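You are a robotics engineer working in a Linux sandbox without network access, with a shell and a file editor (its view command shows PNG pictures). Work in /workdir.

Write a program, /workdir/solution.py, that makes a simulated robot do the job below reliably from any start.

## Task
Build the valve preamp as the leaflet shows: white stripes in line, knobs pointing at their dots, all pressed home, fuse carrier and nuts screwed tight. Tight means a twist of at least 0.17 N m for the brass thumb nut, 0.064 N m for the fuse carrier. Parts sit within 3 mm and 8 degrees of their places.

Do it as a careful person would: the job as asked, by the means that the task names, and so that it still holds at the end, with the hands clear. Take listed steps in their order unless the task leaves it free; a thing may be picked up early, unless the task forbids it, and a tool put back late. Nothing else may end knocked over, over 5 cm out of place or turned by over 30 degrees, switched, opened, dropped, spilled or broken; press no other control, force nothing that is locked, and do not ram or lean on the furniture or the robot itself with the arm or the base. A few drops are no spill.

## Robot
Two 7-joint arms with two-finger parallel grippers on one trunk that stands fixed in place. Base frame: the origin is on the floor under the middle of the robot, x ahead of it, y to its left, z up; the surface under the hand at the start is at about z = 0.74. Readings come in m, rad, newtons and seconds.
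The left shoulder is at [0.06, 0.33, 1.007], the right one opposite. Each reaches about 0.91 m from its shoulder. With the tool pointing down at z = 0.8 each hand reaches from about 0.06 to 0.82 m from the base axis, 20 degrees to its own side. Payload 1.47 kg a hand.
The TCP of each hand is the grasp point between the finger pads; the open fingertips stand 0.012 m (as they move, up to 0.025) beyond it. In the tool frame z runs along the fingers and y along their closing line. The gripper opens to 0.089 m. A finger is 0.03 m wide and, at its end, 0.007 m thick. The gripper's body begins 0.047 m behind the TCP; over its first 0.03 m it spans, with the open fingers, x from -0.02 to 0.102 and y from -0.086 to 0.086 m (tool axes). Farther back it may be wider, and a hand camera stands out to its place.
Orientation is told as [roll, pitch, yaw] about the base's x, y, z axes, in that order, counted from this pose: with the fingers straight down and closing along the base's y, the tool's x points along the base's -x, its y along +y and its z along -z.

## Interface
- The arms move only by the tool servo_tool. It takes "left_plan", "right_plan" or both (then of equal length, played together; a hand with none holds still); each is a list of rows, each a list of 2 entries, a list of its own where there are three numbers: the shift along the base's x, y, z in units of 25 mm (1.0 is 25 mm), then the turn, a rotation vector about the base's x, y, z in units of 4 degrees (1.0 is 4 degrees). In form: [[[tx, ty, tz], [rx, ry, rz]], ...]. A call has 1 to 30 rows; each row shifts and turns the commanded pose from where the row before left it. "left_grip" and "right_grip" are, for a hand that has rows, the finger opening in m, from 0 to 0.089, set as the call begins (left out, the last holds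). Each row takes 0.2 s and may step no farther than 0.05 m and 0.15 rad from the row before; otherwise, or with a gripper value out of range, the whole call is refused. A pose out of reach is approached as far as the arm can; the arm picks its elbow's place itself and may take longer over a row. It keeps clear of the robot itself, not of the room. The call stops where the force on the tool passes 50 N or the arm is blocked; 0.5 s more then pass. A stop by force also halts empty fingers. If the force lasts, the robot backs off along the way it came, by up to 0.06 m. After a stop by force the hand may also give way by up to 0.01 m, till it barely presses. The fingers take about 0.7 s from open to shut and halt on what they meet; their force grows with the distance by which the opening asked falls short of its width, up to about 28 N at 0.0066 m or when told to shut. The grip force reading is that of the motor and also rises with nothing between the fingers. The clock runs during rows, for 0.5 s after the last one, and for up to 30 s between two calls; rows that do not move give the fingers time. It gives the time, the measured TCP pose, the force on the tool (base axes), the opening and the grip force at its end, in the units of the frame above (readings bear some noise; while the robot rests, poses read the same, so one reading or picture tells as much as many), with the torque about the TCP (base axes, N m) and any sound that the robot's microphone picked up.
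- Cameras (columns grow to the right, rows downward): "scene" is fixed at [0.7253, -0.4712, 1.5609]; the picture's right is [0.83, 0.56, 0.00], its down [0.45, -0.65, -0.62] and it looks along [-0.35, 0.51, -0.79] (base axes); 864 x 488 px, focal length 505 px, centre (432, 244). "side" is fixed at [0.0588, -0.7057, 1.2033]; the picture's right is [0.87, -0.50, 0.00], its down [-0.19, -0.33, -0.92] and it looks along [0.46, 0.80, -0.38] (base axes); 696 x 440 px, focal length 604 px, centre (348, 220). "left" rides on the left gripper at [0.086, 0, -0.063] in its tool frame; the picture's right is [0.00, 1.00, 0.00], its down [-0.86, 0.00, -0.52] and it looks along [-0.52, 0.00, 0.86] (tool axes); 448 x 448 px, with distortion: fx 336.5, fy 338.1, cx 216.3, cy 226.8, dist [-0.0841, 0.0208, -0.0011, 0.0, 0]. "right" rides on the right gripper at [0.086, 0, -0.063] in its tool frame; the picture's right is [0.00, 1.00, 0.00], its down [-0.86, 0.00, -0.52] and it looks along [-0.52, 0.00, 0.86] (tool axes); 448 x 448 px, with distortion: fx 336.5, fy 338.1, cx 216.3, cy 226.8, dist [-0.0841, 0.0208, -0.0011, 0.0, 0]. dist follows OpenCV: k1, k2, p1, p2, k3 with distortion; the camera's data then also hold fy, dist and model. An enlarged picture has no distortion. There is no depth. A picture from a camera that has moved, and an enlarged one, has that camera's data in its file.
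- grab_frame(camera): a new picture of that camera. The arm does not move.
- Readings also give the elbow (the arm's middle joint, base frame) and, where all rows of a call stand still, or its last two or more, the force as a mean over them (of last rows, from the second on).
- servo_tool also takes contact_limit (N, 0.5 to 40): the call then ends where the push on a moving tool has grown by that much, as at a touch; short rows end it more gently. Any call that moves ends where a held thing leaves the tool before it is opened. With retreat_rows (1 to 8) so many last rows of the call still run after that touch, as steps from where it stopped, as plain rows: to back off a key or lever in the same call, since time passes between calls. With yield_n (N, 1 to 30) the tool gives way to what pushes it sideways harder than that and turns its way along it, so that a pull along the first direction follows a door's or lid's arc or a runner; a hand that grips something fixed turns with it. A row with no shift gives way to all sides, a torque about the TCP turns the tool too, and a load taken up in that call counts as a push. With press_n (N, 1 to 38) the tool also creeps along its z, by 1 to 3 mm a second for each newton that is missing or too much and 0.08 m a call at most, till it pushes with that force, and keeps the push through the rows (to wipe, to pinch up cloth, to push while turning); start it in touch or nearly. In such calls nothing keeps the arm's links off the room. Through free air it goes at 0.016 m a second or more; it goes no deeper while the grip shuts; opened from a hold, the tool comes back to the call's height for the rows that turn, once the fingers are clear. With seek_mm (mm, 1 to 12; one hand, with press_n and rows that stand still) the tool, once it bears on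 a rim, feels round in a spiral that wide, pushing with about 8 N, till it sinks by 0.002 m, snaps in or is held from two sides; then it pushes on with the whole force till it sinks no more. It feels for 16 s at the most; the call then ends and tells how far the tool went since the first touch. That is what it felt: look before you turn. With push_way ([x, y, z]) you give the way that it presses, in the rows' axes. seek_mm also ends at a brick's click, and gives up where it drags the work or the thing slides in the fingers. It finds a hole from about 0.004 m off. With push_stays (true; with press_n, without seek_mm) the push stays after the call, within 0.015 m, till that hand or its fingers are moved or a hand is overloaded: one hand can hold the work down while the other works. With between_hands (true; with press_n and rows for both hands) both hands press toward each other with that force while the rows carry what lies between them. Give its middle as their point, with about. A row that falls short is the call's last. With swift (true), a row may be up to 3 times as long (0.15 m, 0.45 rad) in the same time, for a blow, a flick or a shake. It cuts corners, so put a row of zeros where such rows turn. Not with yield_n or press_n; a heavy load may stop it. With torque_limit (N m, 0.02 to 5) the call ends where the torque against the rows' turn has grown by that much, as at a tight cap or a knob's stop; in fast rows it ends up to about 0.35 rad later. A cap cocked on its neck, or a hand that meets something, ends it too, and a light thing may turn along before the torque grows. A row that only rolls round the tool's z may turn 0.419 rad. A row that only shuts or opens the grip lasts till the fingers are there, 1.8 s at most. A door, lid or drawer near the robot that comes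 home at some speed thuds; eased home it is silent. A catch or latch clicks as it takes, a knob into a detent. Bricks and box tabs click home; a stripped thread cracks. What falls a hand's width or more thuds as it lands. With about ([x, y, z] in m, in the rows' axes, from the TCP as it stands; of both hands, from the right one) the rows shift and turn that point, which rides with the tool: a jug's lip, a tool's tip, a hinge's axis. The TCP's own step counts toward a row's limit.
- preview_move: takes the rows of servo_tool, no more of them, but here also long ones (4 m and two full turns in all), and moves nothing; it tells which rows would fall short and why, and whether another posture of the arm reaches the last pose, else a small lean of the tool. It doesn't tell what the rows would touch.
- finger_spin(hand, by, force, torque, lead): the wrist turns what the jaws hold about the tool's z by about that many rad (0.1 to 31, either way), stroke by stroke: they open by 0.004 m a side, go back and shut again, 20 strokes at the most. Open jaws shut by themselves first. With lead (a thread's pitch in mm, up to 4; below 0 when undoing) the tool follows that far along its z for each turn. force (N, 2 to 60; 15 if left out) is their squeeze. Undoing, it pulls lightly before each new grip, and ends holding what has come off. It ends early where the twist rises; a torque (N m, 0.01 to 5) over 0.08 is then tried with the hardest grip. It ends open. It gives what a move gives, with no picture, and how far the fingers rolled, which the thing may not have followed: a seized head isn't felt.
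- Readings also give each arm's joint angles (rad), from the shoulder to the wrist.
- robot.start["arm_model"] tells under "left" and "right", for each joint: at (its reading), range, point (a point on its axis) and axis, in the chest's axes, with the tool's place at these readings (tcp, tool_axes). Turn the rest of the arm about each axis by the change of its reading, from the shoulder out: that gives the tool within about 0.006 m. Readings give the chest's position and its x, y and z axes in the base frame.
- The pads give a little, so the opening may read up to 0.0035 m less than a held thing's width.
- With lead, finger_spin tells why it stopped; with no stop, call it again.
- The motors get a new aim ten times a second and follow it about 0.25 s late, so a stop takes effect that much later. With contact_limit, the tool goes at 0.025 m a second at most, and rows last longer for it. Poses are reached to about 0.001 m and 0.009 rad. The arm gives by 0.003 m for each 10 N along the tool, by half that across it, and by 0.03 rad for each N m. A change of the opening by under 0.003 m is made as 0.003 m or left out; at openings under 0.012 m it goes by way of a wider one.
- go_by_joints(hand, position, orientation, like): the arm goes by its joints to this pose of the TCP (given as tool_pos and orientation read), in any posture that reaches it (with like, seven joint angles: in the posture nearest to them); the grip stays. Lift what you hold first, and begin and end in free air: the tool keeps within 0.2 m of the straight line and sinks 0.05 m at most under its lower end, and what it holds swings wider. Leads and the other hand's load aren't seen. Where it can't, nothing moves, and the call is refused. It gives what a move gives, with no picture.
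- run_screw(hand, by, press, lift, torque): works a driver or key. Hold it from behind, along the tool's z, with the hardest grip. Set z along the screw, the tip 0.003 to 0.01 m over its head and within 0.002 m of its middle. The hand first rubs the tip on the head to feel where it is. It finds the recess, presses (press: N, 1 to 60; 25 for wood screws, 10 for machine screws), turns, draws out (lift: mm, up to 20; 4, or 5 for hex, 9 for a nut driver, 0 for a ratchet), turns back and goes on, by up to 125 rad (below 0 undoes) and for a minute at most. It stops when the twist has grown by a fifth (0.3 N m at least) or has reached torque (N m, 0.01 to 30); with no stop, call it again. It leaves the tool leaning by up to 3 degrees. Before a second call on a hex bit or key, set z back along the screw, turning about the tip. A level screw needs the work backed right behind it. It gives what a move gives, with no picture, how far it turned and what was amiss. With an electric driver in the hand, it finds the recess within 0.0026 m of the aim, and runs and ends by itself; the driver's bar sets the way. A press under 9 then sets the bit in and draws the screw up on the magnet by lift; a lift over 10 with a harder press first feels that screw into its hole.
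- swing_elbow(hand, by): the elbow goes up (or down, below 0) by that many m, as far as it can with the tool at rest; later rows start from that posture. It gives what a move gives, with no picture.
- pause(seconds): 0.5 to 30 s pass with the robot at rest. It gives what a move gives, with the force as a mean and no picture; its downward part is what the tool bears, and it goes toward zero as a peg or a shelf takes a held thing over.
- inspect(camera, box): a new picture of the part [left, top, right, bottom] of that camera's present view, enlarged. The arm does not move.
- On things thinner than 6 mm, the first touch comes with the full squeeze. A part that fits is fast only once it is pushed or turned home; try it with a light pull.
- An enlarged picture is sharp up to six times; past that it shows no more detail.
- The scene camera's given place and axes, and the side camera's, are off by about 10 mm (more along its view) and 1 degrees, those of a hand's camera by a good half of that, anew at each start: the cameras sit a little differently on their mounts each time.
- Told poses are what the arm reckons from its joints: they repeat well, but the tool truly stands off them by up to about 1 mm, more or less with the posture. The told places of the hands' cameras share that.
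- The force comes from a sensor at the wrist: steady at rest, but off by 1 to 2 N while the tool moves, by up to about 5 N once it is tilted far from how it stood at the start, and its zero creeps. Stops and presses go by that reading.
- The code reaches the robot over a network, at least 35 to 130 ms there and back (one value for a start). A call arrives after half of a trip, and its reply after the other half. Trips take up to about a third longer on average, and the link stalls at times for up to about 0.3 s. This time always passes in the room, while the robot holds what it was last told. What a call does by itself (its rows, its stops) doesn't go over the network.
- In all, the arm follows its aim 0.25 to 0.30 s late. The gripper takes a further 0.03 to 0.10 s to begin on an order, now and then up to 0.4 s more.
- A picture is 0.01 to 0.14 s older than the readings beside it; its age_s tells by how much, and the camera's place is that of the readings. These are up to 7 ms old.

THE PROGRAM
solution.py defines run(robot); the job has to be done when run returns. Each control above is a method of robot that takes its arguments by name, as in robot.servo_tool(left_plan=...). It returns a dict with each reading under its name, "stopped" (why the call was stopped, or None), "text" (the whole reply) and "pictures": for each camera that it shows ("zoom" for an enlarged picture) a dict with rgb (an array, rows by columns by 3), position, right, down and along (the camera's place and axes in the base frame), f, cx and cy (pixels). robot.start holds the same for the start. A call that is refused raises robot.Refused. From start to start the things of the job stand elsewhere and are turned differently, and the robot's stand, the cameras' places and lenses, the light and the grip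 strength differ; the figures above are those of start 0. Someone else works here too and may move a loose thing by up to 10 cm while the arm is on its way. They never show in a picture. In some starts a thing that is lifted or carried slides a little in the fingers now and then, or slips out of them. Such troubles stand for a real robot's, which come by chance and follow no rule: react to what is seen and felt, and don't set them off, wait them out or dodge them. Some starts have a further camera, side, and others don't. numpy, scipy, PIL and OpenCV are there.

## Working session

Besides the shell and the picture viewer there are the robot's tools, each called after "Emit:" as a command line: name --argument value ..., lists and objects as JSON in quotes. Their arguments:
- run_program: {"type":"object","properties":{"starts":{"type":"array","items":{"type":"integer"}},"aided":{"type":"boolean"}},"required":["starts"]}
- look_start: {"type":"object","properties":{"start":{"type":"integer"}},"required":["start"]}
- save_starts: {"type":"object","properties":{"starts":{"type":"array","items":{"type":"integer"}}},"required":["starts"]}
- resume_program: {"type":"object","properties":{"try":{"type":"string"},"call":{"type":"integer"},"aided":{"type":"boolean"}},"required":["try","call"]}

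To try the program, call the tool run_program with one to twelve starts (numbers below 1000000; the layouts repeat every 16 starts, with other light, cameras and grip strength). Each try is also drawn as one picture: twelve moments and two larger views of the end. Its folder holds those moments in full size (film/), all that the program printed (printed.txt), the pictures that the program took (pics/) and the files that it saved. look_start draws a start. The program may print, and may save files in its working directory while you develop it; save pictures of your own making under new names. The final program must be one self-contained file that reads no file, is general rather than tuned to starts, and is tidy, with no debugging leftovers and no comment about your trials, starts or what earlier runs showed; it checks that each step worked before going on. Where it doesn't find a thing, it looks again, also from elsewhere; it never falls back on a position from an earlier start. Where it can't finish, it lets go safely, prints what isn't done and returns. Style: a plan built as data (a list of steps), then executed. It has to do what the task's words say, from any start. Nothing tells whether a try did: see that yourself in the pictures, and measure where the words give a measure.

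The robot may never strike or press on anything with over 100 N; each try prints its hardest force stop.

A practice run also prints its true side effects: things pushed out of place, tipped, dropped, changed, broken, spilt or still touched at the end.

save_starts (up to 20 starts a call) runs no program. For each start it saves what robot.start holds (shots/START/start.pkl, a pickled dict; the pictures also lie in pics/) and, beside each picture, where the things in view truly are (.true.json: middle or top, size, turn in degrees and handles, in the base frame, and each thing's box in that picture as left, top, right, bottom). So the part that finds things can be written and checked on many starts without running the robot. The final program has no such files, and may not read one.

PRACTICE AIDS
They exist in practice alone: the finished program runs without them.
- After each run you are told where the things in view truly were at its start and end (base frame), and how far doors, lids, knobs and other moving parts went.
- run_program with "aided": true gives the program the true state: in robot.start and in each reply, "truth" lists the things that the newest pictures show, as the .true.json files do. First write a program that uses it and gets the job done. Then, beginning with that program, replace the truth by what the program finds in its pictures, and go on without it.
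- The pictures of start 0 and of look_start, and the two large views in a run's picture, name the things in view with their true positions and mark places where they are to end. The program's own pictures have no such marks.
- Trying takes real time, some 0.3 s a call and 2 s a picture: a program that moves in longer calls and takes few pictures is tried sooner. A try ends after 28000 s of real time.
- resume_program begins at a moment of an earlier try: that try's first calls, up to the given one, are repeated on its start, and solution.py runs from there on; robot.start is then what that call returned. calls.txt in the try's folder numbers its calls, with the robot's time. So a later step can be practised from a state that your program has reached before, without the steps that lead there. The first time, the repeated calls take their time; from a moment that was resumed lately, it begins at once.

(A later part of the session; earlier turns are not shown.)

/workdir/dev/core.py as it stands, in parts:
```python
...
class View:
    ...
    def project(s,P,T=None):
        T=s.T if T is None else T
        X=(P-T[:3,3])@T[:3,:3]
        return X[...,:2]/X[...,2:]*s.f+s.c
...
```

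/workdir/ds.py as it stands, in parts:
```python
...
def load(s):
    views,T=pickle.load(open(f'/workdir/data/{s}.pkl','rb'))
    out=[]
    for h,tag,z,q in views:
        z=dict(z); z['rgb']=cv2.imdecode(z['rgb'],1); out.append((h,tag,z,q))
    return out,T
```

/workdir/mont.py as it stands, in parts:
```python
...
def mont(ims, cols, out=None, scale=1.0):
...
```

```bash
cd /workdir && ls && wc -l dev/*.py exp/*.py
```

```text
data
dev
ds.py
exp
last.sh
mk.sh
mont.py
pics
runs
shots
solution.py
start0
v
   59 dev/core.py
   10 dev/m1.py
   60 dev/m2.py
   34 dev/m3.py
   78 exp/base.py
   23 exp/e1.py
   26 exp/e2.py
   20 exp/e3.py
   23 exp/e4.py
   30 exp/e5.py
  363 total
```

```bash
cd /workdir && cat exp/base.py && cat dev/core.py
```

```text
import numpy as np, time, pickle, cv2
from scipy.spatial.transform import Rotation as Rot
R0=np.diag([-1.,1,-1])
def rot(v): return Rot.from_rotvec(v).as_matrix()
def rv(R): return Rot.from_matrix(R).as_rotvec()
def down(yaw=0,tilt=0):
    "yaw deg about z; tilt deg about tool y (positive: fingers point forward/away from camera side)"
    return rot([0,0,np.radians(yaw)])@rot([0,-np.radians(tilt),0])@R0
class B:
    verbose=True
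    def __init__(s,robot):
        s.r=robot; s.last=robot.start; s.truth=robot.start.get('truth')
    def call(s,name,**k):
        t=time.time()
        r=getattr(s.r,name)(**k)
        if 'left_tool_pos' in r: s.last=r
        if r.get('truth'): s.truth=r['truth']
        s.dt=time.time()-t
        return r
    def pose(s,h):
        return np.array(s.last[h+'_tool_pos']), Rot.from_euler('xyz',s.last[h+'_orientation']).as_matrix()@R0
    def rows(s,p0,Ra,p,R,step=0.04,turn=0.14):
        d=np.array(p)-p0; w=rv(R@Ra.T)
        n=int(max(1,np.ceil(np.linalg.norm(d)/step),np.ceil(np.linalg.norm(w)/turn)))
        return [[list(d/n/0.025),list(np.degrees(w)/n/4)]]*n
    def go(s,h,p=None,R=None,step=0.04,turn=0.14,grip=None,**k):
        p0,Ra=s.pose(h)
        p=p0 if p is None else p; R=Ra if R is None else R
        rows=s.rows(p0,Ra,p,R,step,turn)
        if grip is not None: k[h+'_grip']=grip
        for i in range(0,len(rows),30):
            r=s.call('servo_tool',**{h+'_plan':rows[i:i+30]},**k)
            if r['stopped']: print('STOPPED',r['stopped']); break
        p1,R1=s.pose(h)
        if s.verbose: print(f'go {h} err',np.round((p1-p)*1000,1),np.round(np.degrees(rv(R1@R.T)),2),'q',s.last[h+'_joint angles'],'F',s.last[h+'_contact_force'],'w',s.last[h+'_grip_width'],'dt %.2f'%s.dt)
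        return r
    def still(s,h,n=1,grip=None,**k):
        if grip is not None: k[h+'_grip']=grip
        return s.call('servo_tool',**{h+'_plan':[[[0,0,0],[0,0,0]]]*n},**k)
    def things(s,name): return [t for t in s.truth if name in t['name']]
    def campose(s,h):
        p,R=s.pose(h)
        return p+R@[0.086,0,-0.063], R@np.array([[0,1,0],[-.8552,0,-.5183],[-.5183,0,.8552]]).T
    def zoom(s,h,P,size):
        if h in('left','right'):
            c,Rc=s.campose(h); W=H=448; f=336.5; cx,cy=216.3,226.8
        else:
            q=s.r.start['pictures'][h]; H,W=q['rgb'].shape[:2]; c=q['position']; Rc=np.array([q['right'],q['down'],q['along']]).T; f,cx,cy=q['f'],q['cx'],q['cy']
        x=Rc.T@(np.array(P)-c); u=cx+f*x[0]/x[2]; v=cy+f*x[1]/x[2]; r=f*size/2/x[2]
        z=s.call('inspect',camera=h,box=np.clip([u-r,v-r,u+r,v+r],0,[W,H,W,H]).astype(int).tolist())['pictures']['zoom']
        return z
    def look(s,h,P,dist,yaw=0,tilt=0):
        R=down(yaw,tilt); a=R@[-.5183,0,.8552]
        p=np.array(P)-a*dist-R@[0.086,0,-0.063]
        return s.go(h,p,R)
def brief(r):
    print('   |',' | '.join(l for l in r['text'].split('\n') if not any(k in l for k in('chest','elbow','joint','orientation'))))
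def Tch(b):
    ch=b.things('chassis')[0]; a=np.radians(ch['yaw']); Rz=rot([0,0,a])
    return (lambda x,y,z: np.array([ch['centre'][0],ch['centre'][1],0.752])+Rz@[x,y,z]), ch['yaw']
def fine(b,h,p,R):
    for i in range(3):
        p0,Ra=b.pose(h)
        if np.linalg.norm(p0-p)<0.0003 and np.linalg.norm(rv(R@Ra.T))<0.003: break
        b.go(h,p,R)
def travel(b,h,p,R,z=1.0):
    p0,Ra=b.pose(h)
    if p0[2]<z-0.01: b.go(h,[p0[0],p0[1],z])
    b.go(h,[p[0],p[1],z],R); b.go(h,p,R); fine(b,h,p,R)
def log(b,h,tag=''):
    r=b.last; extra=[l for l in r['text'].split('\n') if not l.startswith(('left_','right_','chest','time_s')) and 'joints allow' not in l]
    print(tag,'z',r[h+'_tool_pos'],'F',r[h+'_contact_force'],'M',r[h+'_wrist_torque'],'w',r[h+'_grip_width'],r[h+'_finger_force'],extra)
def pick(b,h,P,R,w):
    b.still(h,1,grip=min(w+0.02,0.089)); travel(b,h,P,R); b.still(h,3,grip=0); log(b,h,'grasp')
def steps(b,h,n,dz=0.001,lim=25):
    for i in range(n):
        r=b.call('servo_tool',**{h+'_plan':[[[0,0,-dz/0.025],[0,0,0]]]}); log(b,h,' step')
        if r[h+'_contact_force'][2]>lim: break
import numpy as np, cv2
from scipy.spatial.transform import Rotation as Rot
def rot(v): return cv2.Rodrigues(np.asarray(v,float))[0]
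def frame(R=np.eye(3),p=(0,0,0)):
    T=np.eye(4); T[:3,:3]=R; T[:3,3]=p; return T
def inv(T): return frame(T[:3,:3].T,-T[:3,:3].T@T[:3,3])
def apply(T,P): return np.asarray(P)@T[:3,:3].T+T[:3,3]
def flat(x,y,z,yaw): return frame(rot([0,0,yaw]),(x,y,z))
def twist(v): return frame(rot(v[3:]),v[:3])
class View:
    def __init__(s,z,hand,off=0.5):
        s.rgb=z['rgb']; s.hand=hand; s.f=z['f']; s.c=np.array([z['cx'],z['cy']])-off
        R=np.array([z['right'],z['down'],z['along']]).T; u,_,vt=np.linalg.svd(R)
        s.told=frame(u@vt,z['position']); s.T=s.told
        s.img=cv2.GaussianBlur(np.sqrt(s.rgb.astype(np.float32)/255+0.01),(0,0),0.8)
    def project(s,P,T=None):
        T=s.T if T is None else T
        X=(P-T[:3,3])@T[:3,:3]
        return X[...,:2]/X[...,2:]*s.f+s.c
    def sample(s,uv,img=None):
        uv=uv.astype(np.float32)
        return cv2.remap(s.img if img is None else img,uv[...,0],uv[...,1],cv2.INTER_LINEAR,borderMode=cv2.BORDER_REPLICATE)
def circle(x,y,z,r,n=32):
    a=np.arange(n)*2*np.pi/n
    return np.c_[x+r*np.cos(a),y+r*np.sin(a),np.full(n,z)], np.c_[-np.sin(a),np.cos(a),0*a]
def line(a,b,n=10):
    a,b=np.array(a,float),np.array(b,float); t=(np.arange(n)+.5)[:,None]/n
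    return a+(b-a)*t, np.tile((b-a)/np.linalg.norm(b-a),(n,1))
def fit(views,geom,x0,prior,sched,verbose=False):
    """geom(x,view,x_ref)->(uv, uv2) of edge points and points ahead on the tangent."""
    x=np.array(x0,float); W0=1/np.array(prior,float)**2; n=len(x)
    for sig in sched:
        Js=[];Gs=[]
        L=3*sig+1.5; step=max(0.5,sig/3); s=np.arange(-L,L+1e-6,step)
        for v in views:
            g=geom(v,x)
            uv,uv2=g(x); t=uv2-uv; nn=np.c_[-t[:,1],t[:,0]]; nn/=np.linalg.norm(nn,axis=1)[:,None]+1e-12
            H,Wd=v.rgb.shape[:2]; ok=(uv>3).all(1)&(uv[:,0]<Wd-4)&(uv[:,1]<H-4)
            if ok.sum()<1: continue
            J=np.stack([((g(x+np.eye(n)[k]*1e-5)[0]-uv)*nn).sum(1)/1e-5 for k in range(n)],1)[ok]
            uv,nn=uv[ok],nn[ok]
            q=uv[:,None]+nn[:,None]*s[None,:,None]; h=max(0.7,step)
            G=np.linalg.norm(v.sample(q+nn[:,None]*h)-v.sample(q-nn[:,None]*h),axis=2)
            Js.append(J);Gs.append(G)
        J=np.vstack(Js);G=np.vstack(Gs)
        G=(G/(G.max(1,keepdims=True)+0.03))**3
        d=np.zeros(n)
        for it in range(8):
            m=J@d; K=np.exp(-0.5*((s[None]-m[:,None])/sig)**2); w=G*K; sw=w.sum(1)+1e-9
            tgt=(w*s).sum(1)/sw; sw*=step/1.5; c=sw/(sw+0.1)
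            A=(J.T*c)@J/sig**2/4+np.diag(W0); d=np.linalg.solve(A,(J.T*c)@tgt/sig**2/4+W0*(np.array(x0)-x))
        x+=d
        if verbose: print(sig,len(J),'conf %.2f'%c.mean(),'rms %.2f'%np.sqrt((c*(tgt-J@d)**2).sum()/c.sum()))
    return x,c.mean()
def rectify(v,T,xr,yr,z,res):
    xs=np.arange(xr[0],xr[1],res); ys=np.arange(yr[1],yr[0],-res)
    X,Y=np.meshgrid(xs,ys); P=apply(T,np.stack([X,Y,0*X+z],-1))
    uv=v.project(P).astype(np.float32)
    return cv2.remap(v.rgb,uv[...,0],uv[...,1],cv2.INTER_CUBIC)
```

```bash
cd /workdir && cat dev/m2.py dev/m3.py ds.py mont.py; cat exp/e5.py; cat exp/e2.py
```

```text
import sys; sys.path[:0]=['/workdir','/workdir/dev']
from core import *; from ds import load; from mont import mont
D0=dict(v1=-.07,v2=0,v3=.07,vy=.06,vz=.064,vr=.0165,t1=-.09,c1=-.025,c2=.04,f1=.10,cy=.003,cz=.064,cr=.015,fz=.074,fr=.009,fh=.004,ch=.0045,
 d1=-.10,d2=-.045,d3=.01,dy=-.036,pz=.05,dr=.0013,pr=.00875,phr=.0014,ux0=.05,ux1=.12,uy0=-.035,uy1=-.076,uz=.053,ub=.0035,ey=.095)
K=list(D0)
def model(d,fine):
    L=[]
    for x,y in ((d['v1'],d['vy']),(d['v2'],d['vy']),(d['v3'],d['vy']),(d['t1'],d['cy'])):
        L.append(circle(x,y,d['vz'],d['vr'],24))
        if fine:
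            for k in range(8):
                a=(k+.5)*np.pi/4; L.append(circle(x+d['pr']*np.cos(a),y+d['pr']*np.sin(a),d['vz'],d['phr'],6))
    for x in (d['c1'],d['c2']):
        L.append(circle(x,d['cy'],d['cz'],d['cr'],24))
        if fine: L.append(circle(x,d['cy'],d['cz'],d['ch'],12))
    L.append(circle(d['f1'],d['cy'],d['fz'],d['fr'],16))
    if fine:
        L.append(circle(d['f1'],d['cy'],d['fz'],d['fh'],12))
        for k in '123': L.append(circle(d['d'+k],d['dy'],d['pz'],d['dr'],12))
    b=d['ub']; c=[(d['ux0']+b,d['uy0']-b,d['uz']),(d['ux1']-b,d['uy0']-b,d['uz']),(d['ux1']-b,d['uy1']+b,d['uz']),(d['ux0']+b,d['uy1']+b,d['uz'])]
    for i in range(4): L.append(line(c[i],c[(i+1)%4],10))
    for sy in(1,-1): L.append(line((-.12,sy*d['ey'],d['pz']),(.12,sy*d['ey'],d['pz']),12))
    return np.vstack([l[0] for l in L]),np.vstack([l[1] for l in L])
def solve(s,D,free,off=0.5):
    V,T=load(s); ch=T[0]
    vs=[View(z,h,off) for h,t,z,q in V if t=='cal']
    def mk(fine):
        P0=model(D,fine)
        def geom(v,xr):
            def g(x):
                P,t=model({k:D[k]+x[16+i] for i,k in enumerate(K)},fine) if len(x)>16 else P0
                Tc=flat(*x[:4]); o=4 if v.hand=='left' else 10; Tv=v.told@twist(x[o:o+6])
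                return v.project(apply(Tc,P),Tv),v.project(apply(Tc,P+t*1e-4),Tv)
            return g
        return geom
    x0=np.r_[ch['centre'][:2],.752,np.radians(ch['yaw']),np.zeros(12)]
    pr=np.r_[.002,.002,.0002,.02,[.005]*3,[.01]*3,[.005]*3,[.01]*3]
    x,c=fit(vs,mk(False),x0,pr,[16,12,9,6,4,3])
    if free:
        x=np.r_[x,np.zeros(len(K))]; pr=np.r_[pr,[.002]*len(K)]; pr[16+K.index('v2')]=1e-6; pr[16+K.index('ub')]=1e-6
    x,c=fit(vs,mk(False),x,pr,[3,2])
    x,c=fit(vs,mk(True),x,pr,[2.5,2,1.5,1,1])
    return x,c,vs,x0
if __name__=='__main__':
    np.set_printoptions(precision=2,suppress=True,linewidth=200)
    D=dict(D0)
    for rnd in range(2):
        R=[]
        for s in (1,5,7,8,11,13):
            x,c,vs,x0=solve(s,D,True); R.append(x[16:]); print(s,'%.2f'%c,(x[:16]-x0)*1000)
        R=np.array(R); m=np.median(R,0)
        for i,k in enumerate(K): D[k]+=m[i]
        print(' '.join('%s=%.2f(%.2f)'%(k,D[k]*1000,R[:,i].std()*1000) for i,k in enumerate(K)))
    ims=[]
    for v in vs[:6]:
        P,t=model({k:D[k] for k in K},True); o=4 if v.hand=='left' else 10
        im=v.rgb[...,::-1].copy()
        for u in v.project(apply(flat(*x[:4]),P),v.told@twist(x[o:o+6])): cv2.circle(im,tuple(np.round(u).astype(int)),0,(0,255,0))
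        ims.append(im)
    mont(ims,3,'/workdir/v/a.png')
import sys; sys.path[:0]=['/workdir','/workdir/dev']
from m2 import *
D=dict(v1=-.07,v2=0,v3=.07,vy=.058,vz=.064,vr=.0163,t1=-.09,c1=-.025,c2=.04,f1=.10,cy=.0,cz=.062,cr=.0148,fz=.074,fr=.009,fh=.0041,ch=.0047,
 d1=-.10,d2=-.045,d3=.01,dy=-.0375,pz=.05,dr=.0014,pr=.00875,phr=.0014,ux0=.0505,ux1=.1275,uy0=-.0385,uy1=-.0825,uz=.052,ub=.0035,ey=.095)
P0=model(D,False);P1=model(D,True)
dP=np.stack([(model({**D,k:D[k]+1e-3},True)[0]-P1[0])*1e3 for k in K],-1)
np.set_printoptions(precision=2,suppress=True,linewidth=220)
R=[]
for s in range(16):
    V,T=load(s); ch=T[0]
    vs=[View(z,h) for h,t,z,q in V if t in('cal','survey0.0','survey0.19')]
    def mk(PP):
        def geom(v,xr):
            P,t=PP; o=4 if v.hand=='left' else 10
            X=apply(inv(v.told)@flat(*xr[:4]),P); un=X[:,:2]/X[:,2:]
            ok=~((un[:,1]>0.12)&(np.abs(un[:,0])>0.25))
            def g(x):
                Q=P[ok]+(dP[ok]@x[19:] if len(x)>19 else 0)
                Tc=flat(*x[:4]); Tv=v.told@twist(x[o:o+6]); k=x[16+(o>4)]
                f=lambda Z:(v.project(apply(Tc,Z),Tv)-v.c)*(1+k)+v.c+x[18]*100
                return f(Q),f(Q+t[ok]*1e-4)
            return g
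        return geom
    x0=np.r_[ch['centre'][:2],.752,np.radians(ch['yaw']),np.zeros(15)]
    pr=np.r_[.002,.002,.005,.02,[.006]*3,[.01]*3,[.006]*3,[.01]*3,1e-6,1e-6,1e-6]
    x,c=fit(vs,mk(P0),x0,pr,[20,16,12,9,6,4,3,2])
    pr[16:19]=.01
    x,c=fit(vs,mk(P1),x,pr,[2.5,2,1.5,1,1]); print(s,'%.2f'%c,(x-x0)*1000)
    pr[16:19]=1e-6; pr[:4]=1e-5
    x=np.r_[x,np.zeros(len(K))]; pr=np.r_[pr,[.002]*len(K)]
    for k in ('v1','v2','v3','ub','vz','vy','dr'): pr[19+K.index(k)]=1e-6
    x,c=fit(vs,mk(P1),x,pr,[1.5,1,1]); R.append(x[19:])
R=np.array(R); m=np.median(R,0)
print(' '.join('%s=%.2f(%.2f)'%(k,(D[k]+m[i])*1000,R[:,i].std()*1000) for i,k in enumerate(K)))
import pickle, cv2, numpy as np
def load(s):
    views,T=pickle.load(open(f'/workdir/data/{s}.pkl','rb'))
    out=[]
    for h,tag,z,q in views:
        z=dict(z); z['rgb']=cv2.imdecode(z['rgb'],1); out.append((h,tag,z,q))
    return out,T
import sys, cv2, numpy as np
def mont(ims, cols, out=None, scale=1.0):
    ims=[cv2.imread(i) if isinstance(i,str) else i for i in ims]
    ims=[cv2.cvtColor(i,cv2.COLOR_GRAY2BGR) if i.ndim==2 else i for i in ims]
    if scale!=1: ims=[cv2.resize(i,None,fx=scale,fy=scale,interpolation=cv2.INTER_AREA if scale<1 else cv2.INTER_CUBIC) for i in ims]
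    h=max(i.shape[0] for i in ims); w=max(i.shape[1] for i in ims)
    rows=(len(ims)+cols-1)//cols
    M=np.zeros((rows*h,cols*w,3),np.uint8)
    for k,i in enumerate(ims):
        r,c=divmod(k,cols); M[r*h:r*h+i.shape[0],c*w:c*w+i.shape[1]]=i
    if out: cv2.imwrite(out,M)
    return M
if __name__=='__main__':
    mont(sys.argv[4:],int(sys.argv[2]),sys.argv[1],float(sys.argv[3]))
def seek(b,h,Q,n=25,mm=4):
    b.go(h,Q-[0,0,0.02],step=0.001,contact_limit=3); log(b,h,'touch')
    b.still(h,3,press_n=n,seek_mm=mm); log(b,h,'seek')
def leave(b,h,w,P):
    b.still(h,3,grip=w); log(b,h,'open'); b.go(h,b.pose(h)[0]+[0,0,0.06]); b.zoom(h,P,0.07)
def run(robot):
    b=B(robot); b.verbose=False; ch,cy=Tch(b); T=b.truth
    th=lambda n:[t for t in T if n in t['name']]
    b.go('left',[0.33,0.5,1.1]); h='right'
    t=th('capacitor')[0]; P=np.array([*t['centre'][:2],0.82+0.002]); R=down(-45)
    pick(b,h,P,R,0.03); Q=ch(.04,0,.062+P[2]-0.765+0.004); travel(b,h,Q,R); b.zoom(h,ch(.04,0,.07),0.06); seek(b,h,Q); leave(b,h,0.045,ch(.04,0,.08))
    t=th('blue pointer')[0]; P=np.array([*t['centre'][:2],0.752+0.028]); R=down(-39-90)
    pick(b,h,P,R,0.025); R=down(-39-90-141-90+360); Q=ch(-.045,-.058,.075+0.028); travel(b,h,Q,R); b.zoom(h,ch(-.045,-.058,.07),0.06); seek(b,h,Q); leave(b,h,0.04,ch(-.045,-.058,.06))
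    t=th('fuse')[0]; P=np.array([*t['centre'][:2],0.793+0.011]); R=down(-90)
    pick(b,h,P,R,0.019); Q=ch(.1,0,.074+P[2]-0.755+0.004); travel(b,h,Q,R); b.zoom(h,ch(.1,0,.08),0.06); seek(b,h,Q,8,3); b.zoom(h,ch(.1,0,.08),0.06)
    for i in range(4):
        r=b.call('finger_spin',hand=h,by=12,torque=0.08,lead=1.0); log(b,h,'spin'); print(r['right_joint angles'])
        if 'twist' in r['text']: break
    leave(b,h,0.04,ch(.1,0,.08))
    t=th('guard')[0]; P=np.array([*t['centre'][:2],0.757+0.024]); R=down(0)
    pick(b,h,P,R,0.04); R=down(-90); Q=ch(0,.058,.165+P[2]-0.762+0.004); travel(b,h,Q,R); b.zoom(h,ch(0,.058,.16),0.2); log(b,h,'above')
    seek(b,h,Q,10,4); leave(b,h,0.06,ch(0,.058,.15))
    b.go(h,[0.33,-0.45,1.1]); h='left'
    for t,x,tq in zip(th('nut'),(-.12,.12),(0.2,0.3)):
        P=np.array([*t['centre'][:2],0.752+0.028]); R=down(60)
        pick(b,h,P,R,0.025); Q=ch(x,.058,.165+0.028+0.004); travel(b,h,Q,R); b.zoom(h,ch(x,.058,.165),0.06); seek(b,h,Q,8,3)
        for i in range(4):
            r=b.call('finger_spin',hand=h,by=25,torque=tq,lead=1.0); log(b,h,'spin'); print(r['left_joint angles'])
            if 'twist' in r['text']: break
        leave(b,h,0.04,ch(x,.058,.16))
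def run(robot):
    b=B(robot); b.verbose=False; T=b.truth; views=[]
    def shot(h,tag,box):
        z=b.call('inspect',camera=h,box=box)['pictures']['zoom']
        z=dict(z); z['rgb']=cv2.imencode('.png',z['rgb'])[1]; views.append((h,tag,z,b.last[h+'_joint angles']))
    C=np.array(b.things('chassis')[0]['centre']); C[2]=0.79
    park={'left':[0.33,0.45,1.1],'right':[0.33,-0.45,1.1]}
    for h in park: b.go(h,park[h],down())
    for h,sg in (('left',1),('right',-1)):
        b.go(h,[0.40,sg*0.12,1.14],down(0,-12)); shot(h,'first',[0,0,448,448])
        for dy in (0.36,0.19,0.0):
            R=down(0,-15); cam=np.array([C[0]-0.12,C[1]+sg*dy,1.15])
            b.go(h,cam-R@[0.086,0,-0.063],R)
            for bx in ([0,0,224,224],[224,0,448,224],[0,224,224,448],[224,224,448,448]): shot(h,f'survey{dy}',bx)
        P=np.array([min(C[0],0.55),C[1]+sg*0.04,1.0])
        for yaw,tilt in ((0,0),(-sg*70,0),(-sg*140,0),(-sg*70,0),(-sg*35,25)):
            Q=P if tilt==0 else P+[0,0,-0.03]
            b.go(h,Q,down(yaw,tilt))
            c,Rc=b.campose(h); x=Rc.T@(C+[0,sg*0.03,0]-c); u=216+336*x[0]/x[2]; v=227+336*x[1]/x[2]
            u=int(np.clip(u,125,323)); v=int(np.clip(v,125,323))
            shot(h,'cal',[u-125,v-125,u+125,v+125])
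        if h=='left':
            b.go(h,[0.45,C[1]+0.03,1.05],down(0,30))
            for bx in ([0,0,448,448],[60,60,260,260],[200,60,400,260]): shot(h,'leaf',bx)
        b.go(h,park[h],down())
    pickle.dump((views,T),open('views.pkl','wb'))
```

View /workdir/start0/pics/000_scene.png

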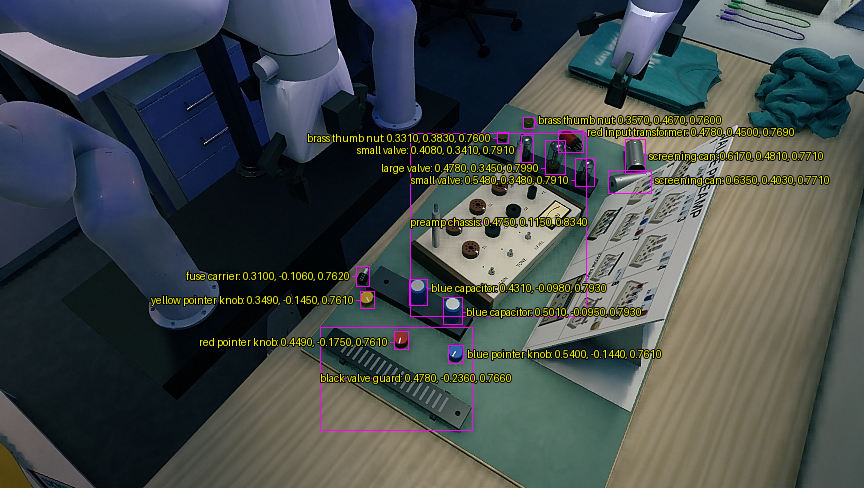

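View /workdir/v/a.png

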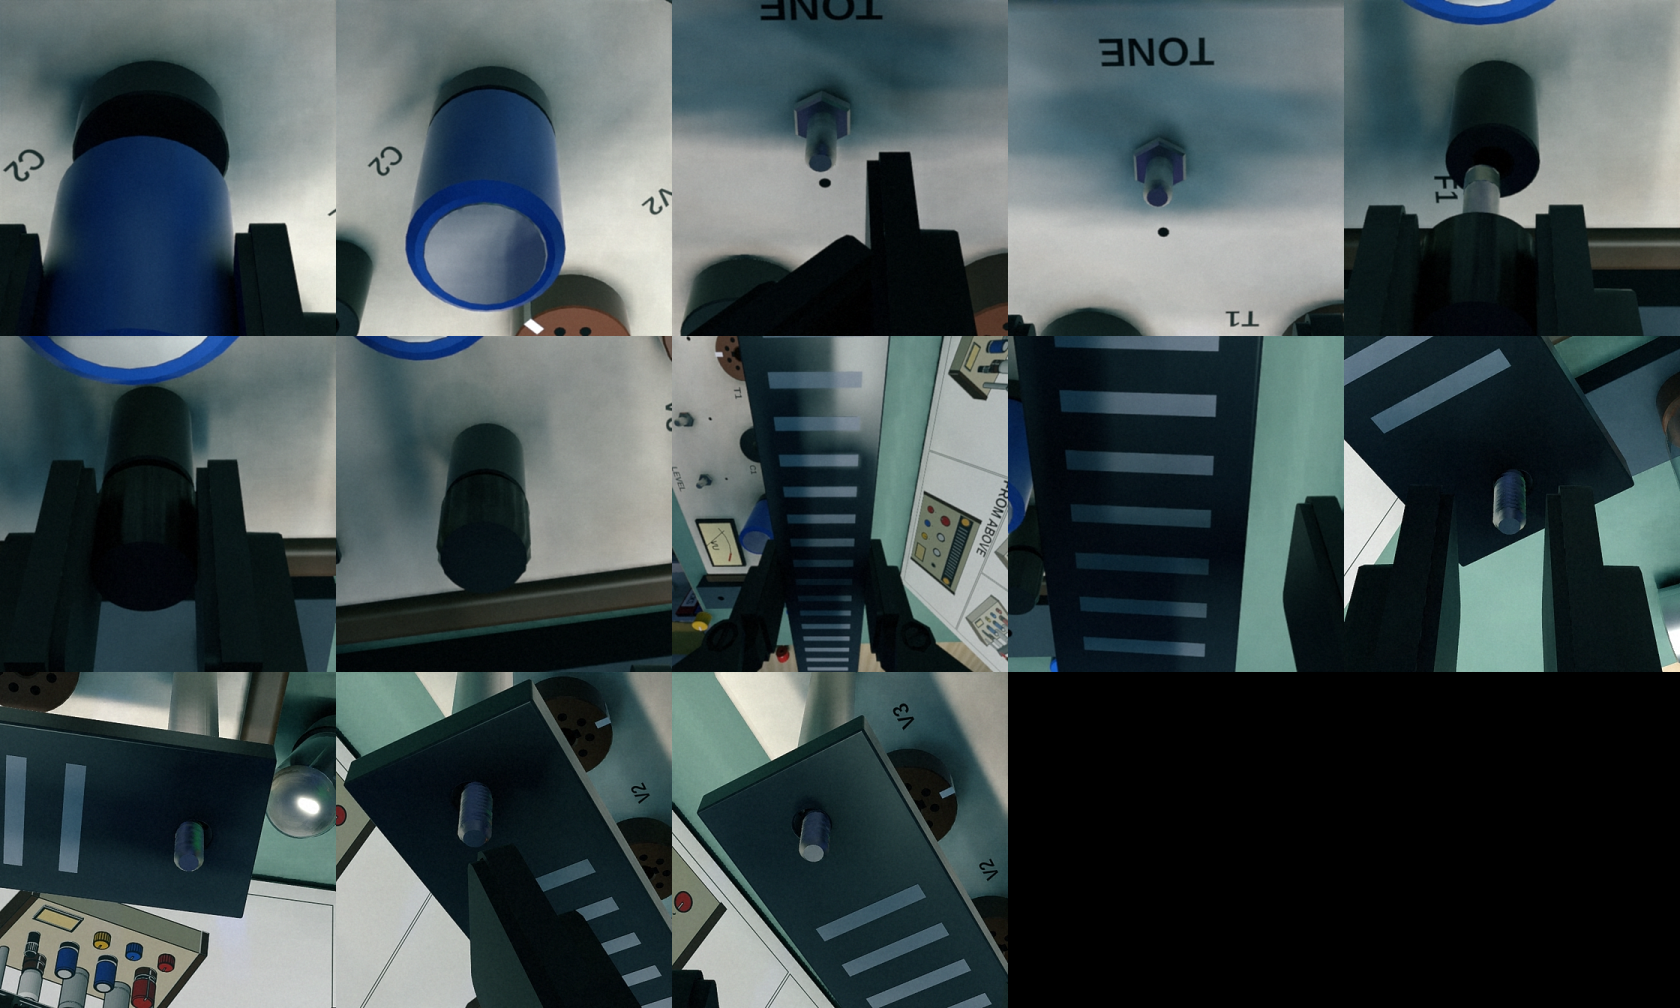

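```bash
cd /workdir && cat > dev/ortho.py <<'E'
import sys; sys.path[:0]=['/workdir','/workdir/dev']
from core import *; from ds import load; from mont import mont
def ortho(s,z=0.765,res=0.001):
    V,T=load(s); xs=np.arange(0.85,0.22,-res); ys=np.arange(0.65,-0.6,-res)
    Y,X=np.meshgrid(ys,xs); P=np.stack([X,Y,0*X+z],-1); out=np.zeros(P.shape,np.uint8); best=np.full(X.shape,1e9)
    for h,t,zz,q in V:
        if not t.startswith('survey'): continue
        v=View(zz,h); uv=v.project(P).astype(np.float32); ok=(uv>0).all(-1)&(uv<447).all(-1)
        d=np.abs(Y-v.T[1,3]); m=ok&(d<best); im=cv2.remap(v.rgb,uv[...,0],uv[...,1],cv2.INTER_LINEAR); out[m]=im[m]; best[m]=d[m]
    out=(255*(out/255.)**0.75).astype(np.uint8)[...,::-1].copy(); cv2.putText(out,str(s),(10,30),0,1,(0,255,255),2)
    return out
if __name__=='__main__':
    mont([ortho(int(s),res=0.0013) for s in sys.argv[1:]],2,'/workdir/v/a.png')
E
python3 dev/ortho.py 0 1 2 3 4 5 6 7; cp v/a.png v/o1.png; python3 dev/ortho.py 8 9 10 11 12 13 14 15; cp v/a.png v/o2.png
```

```text
(no output)
```

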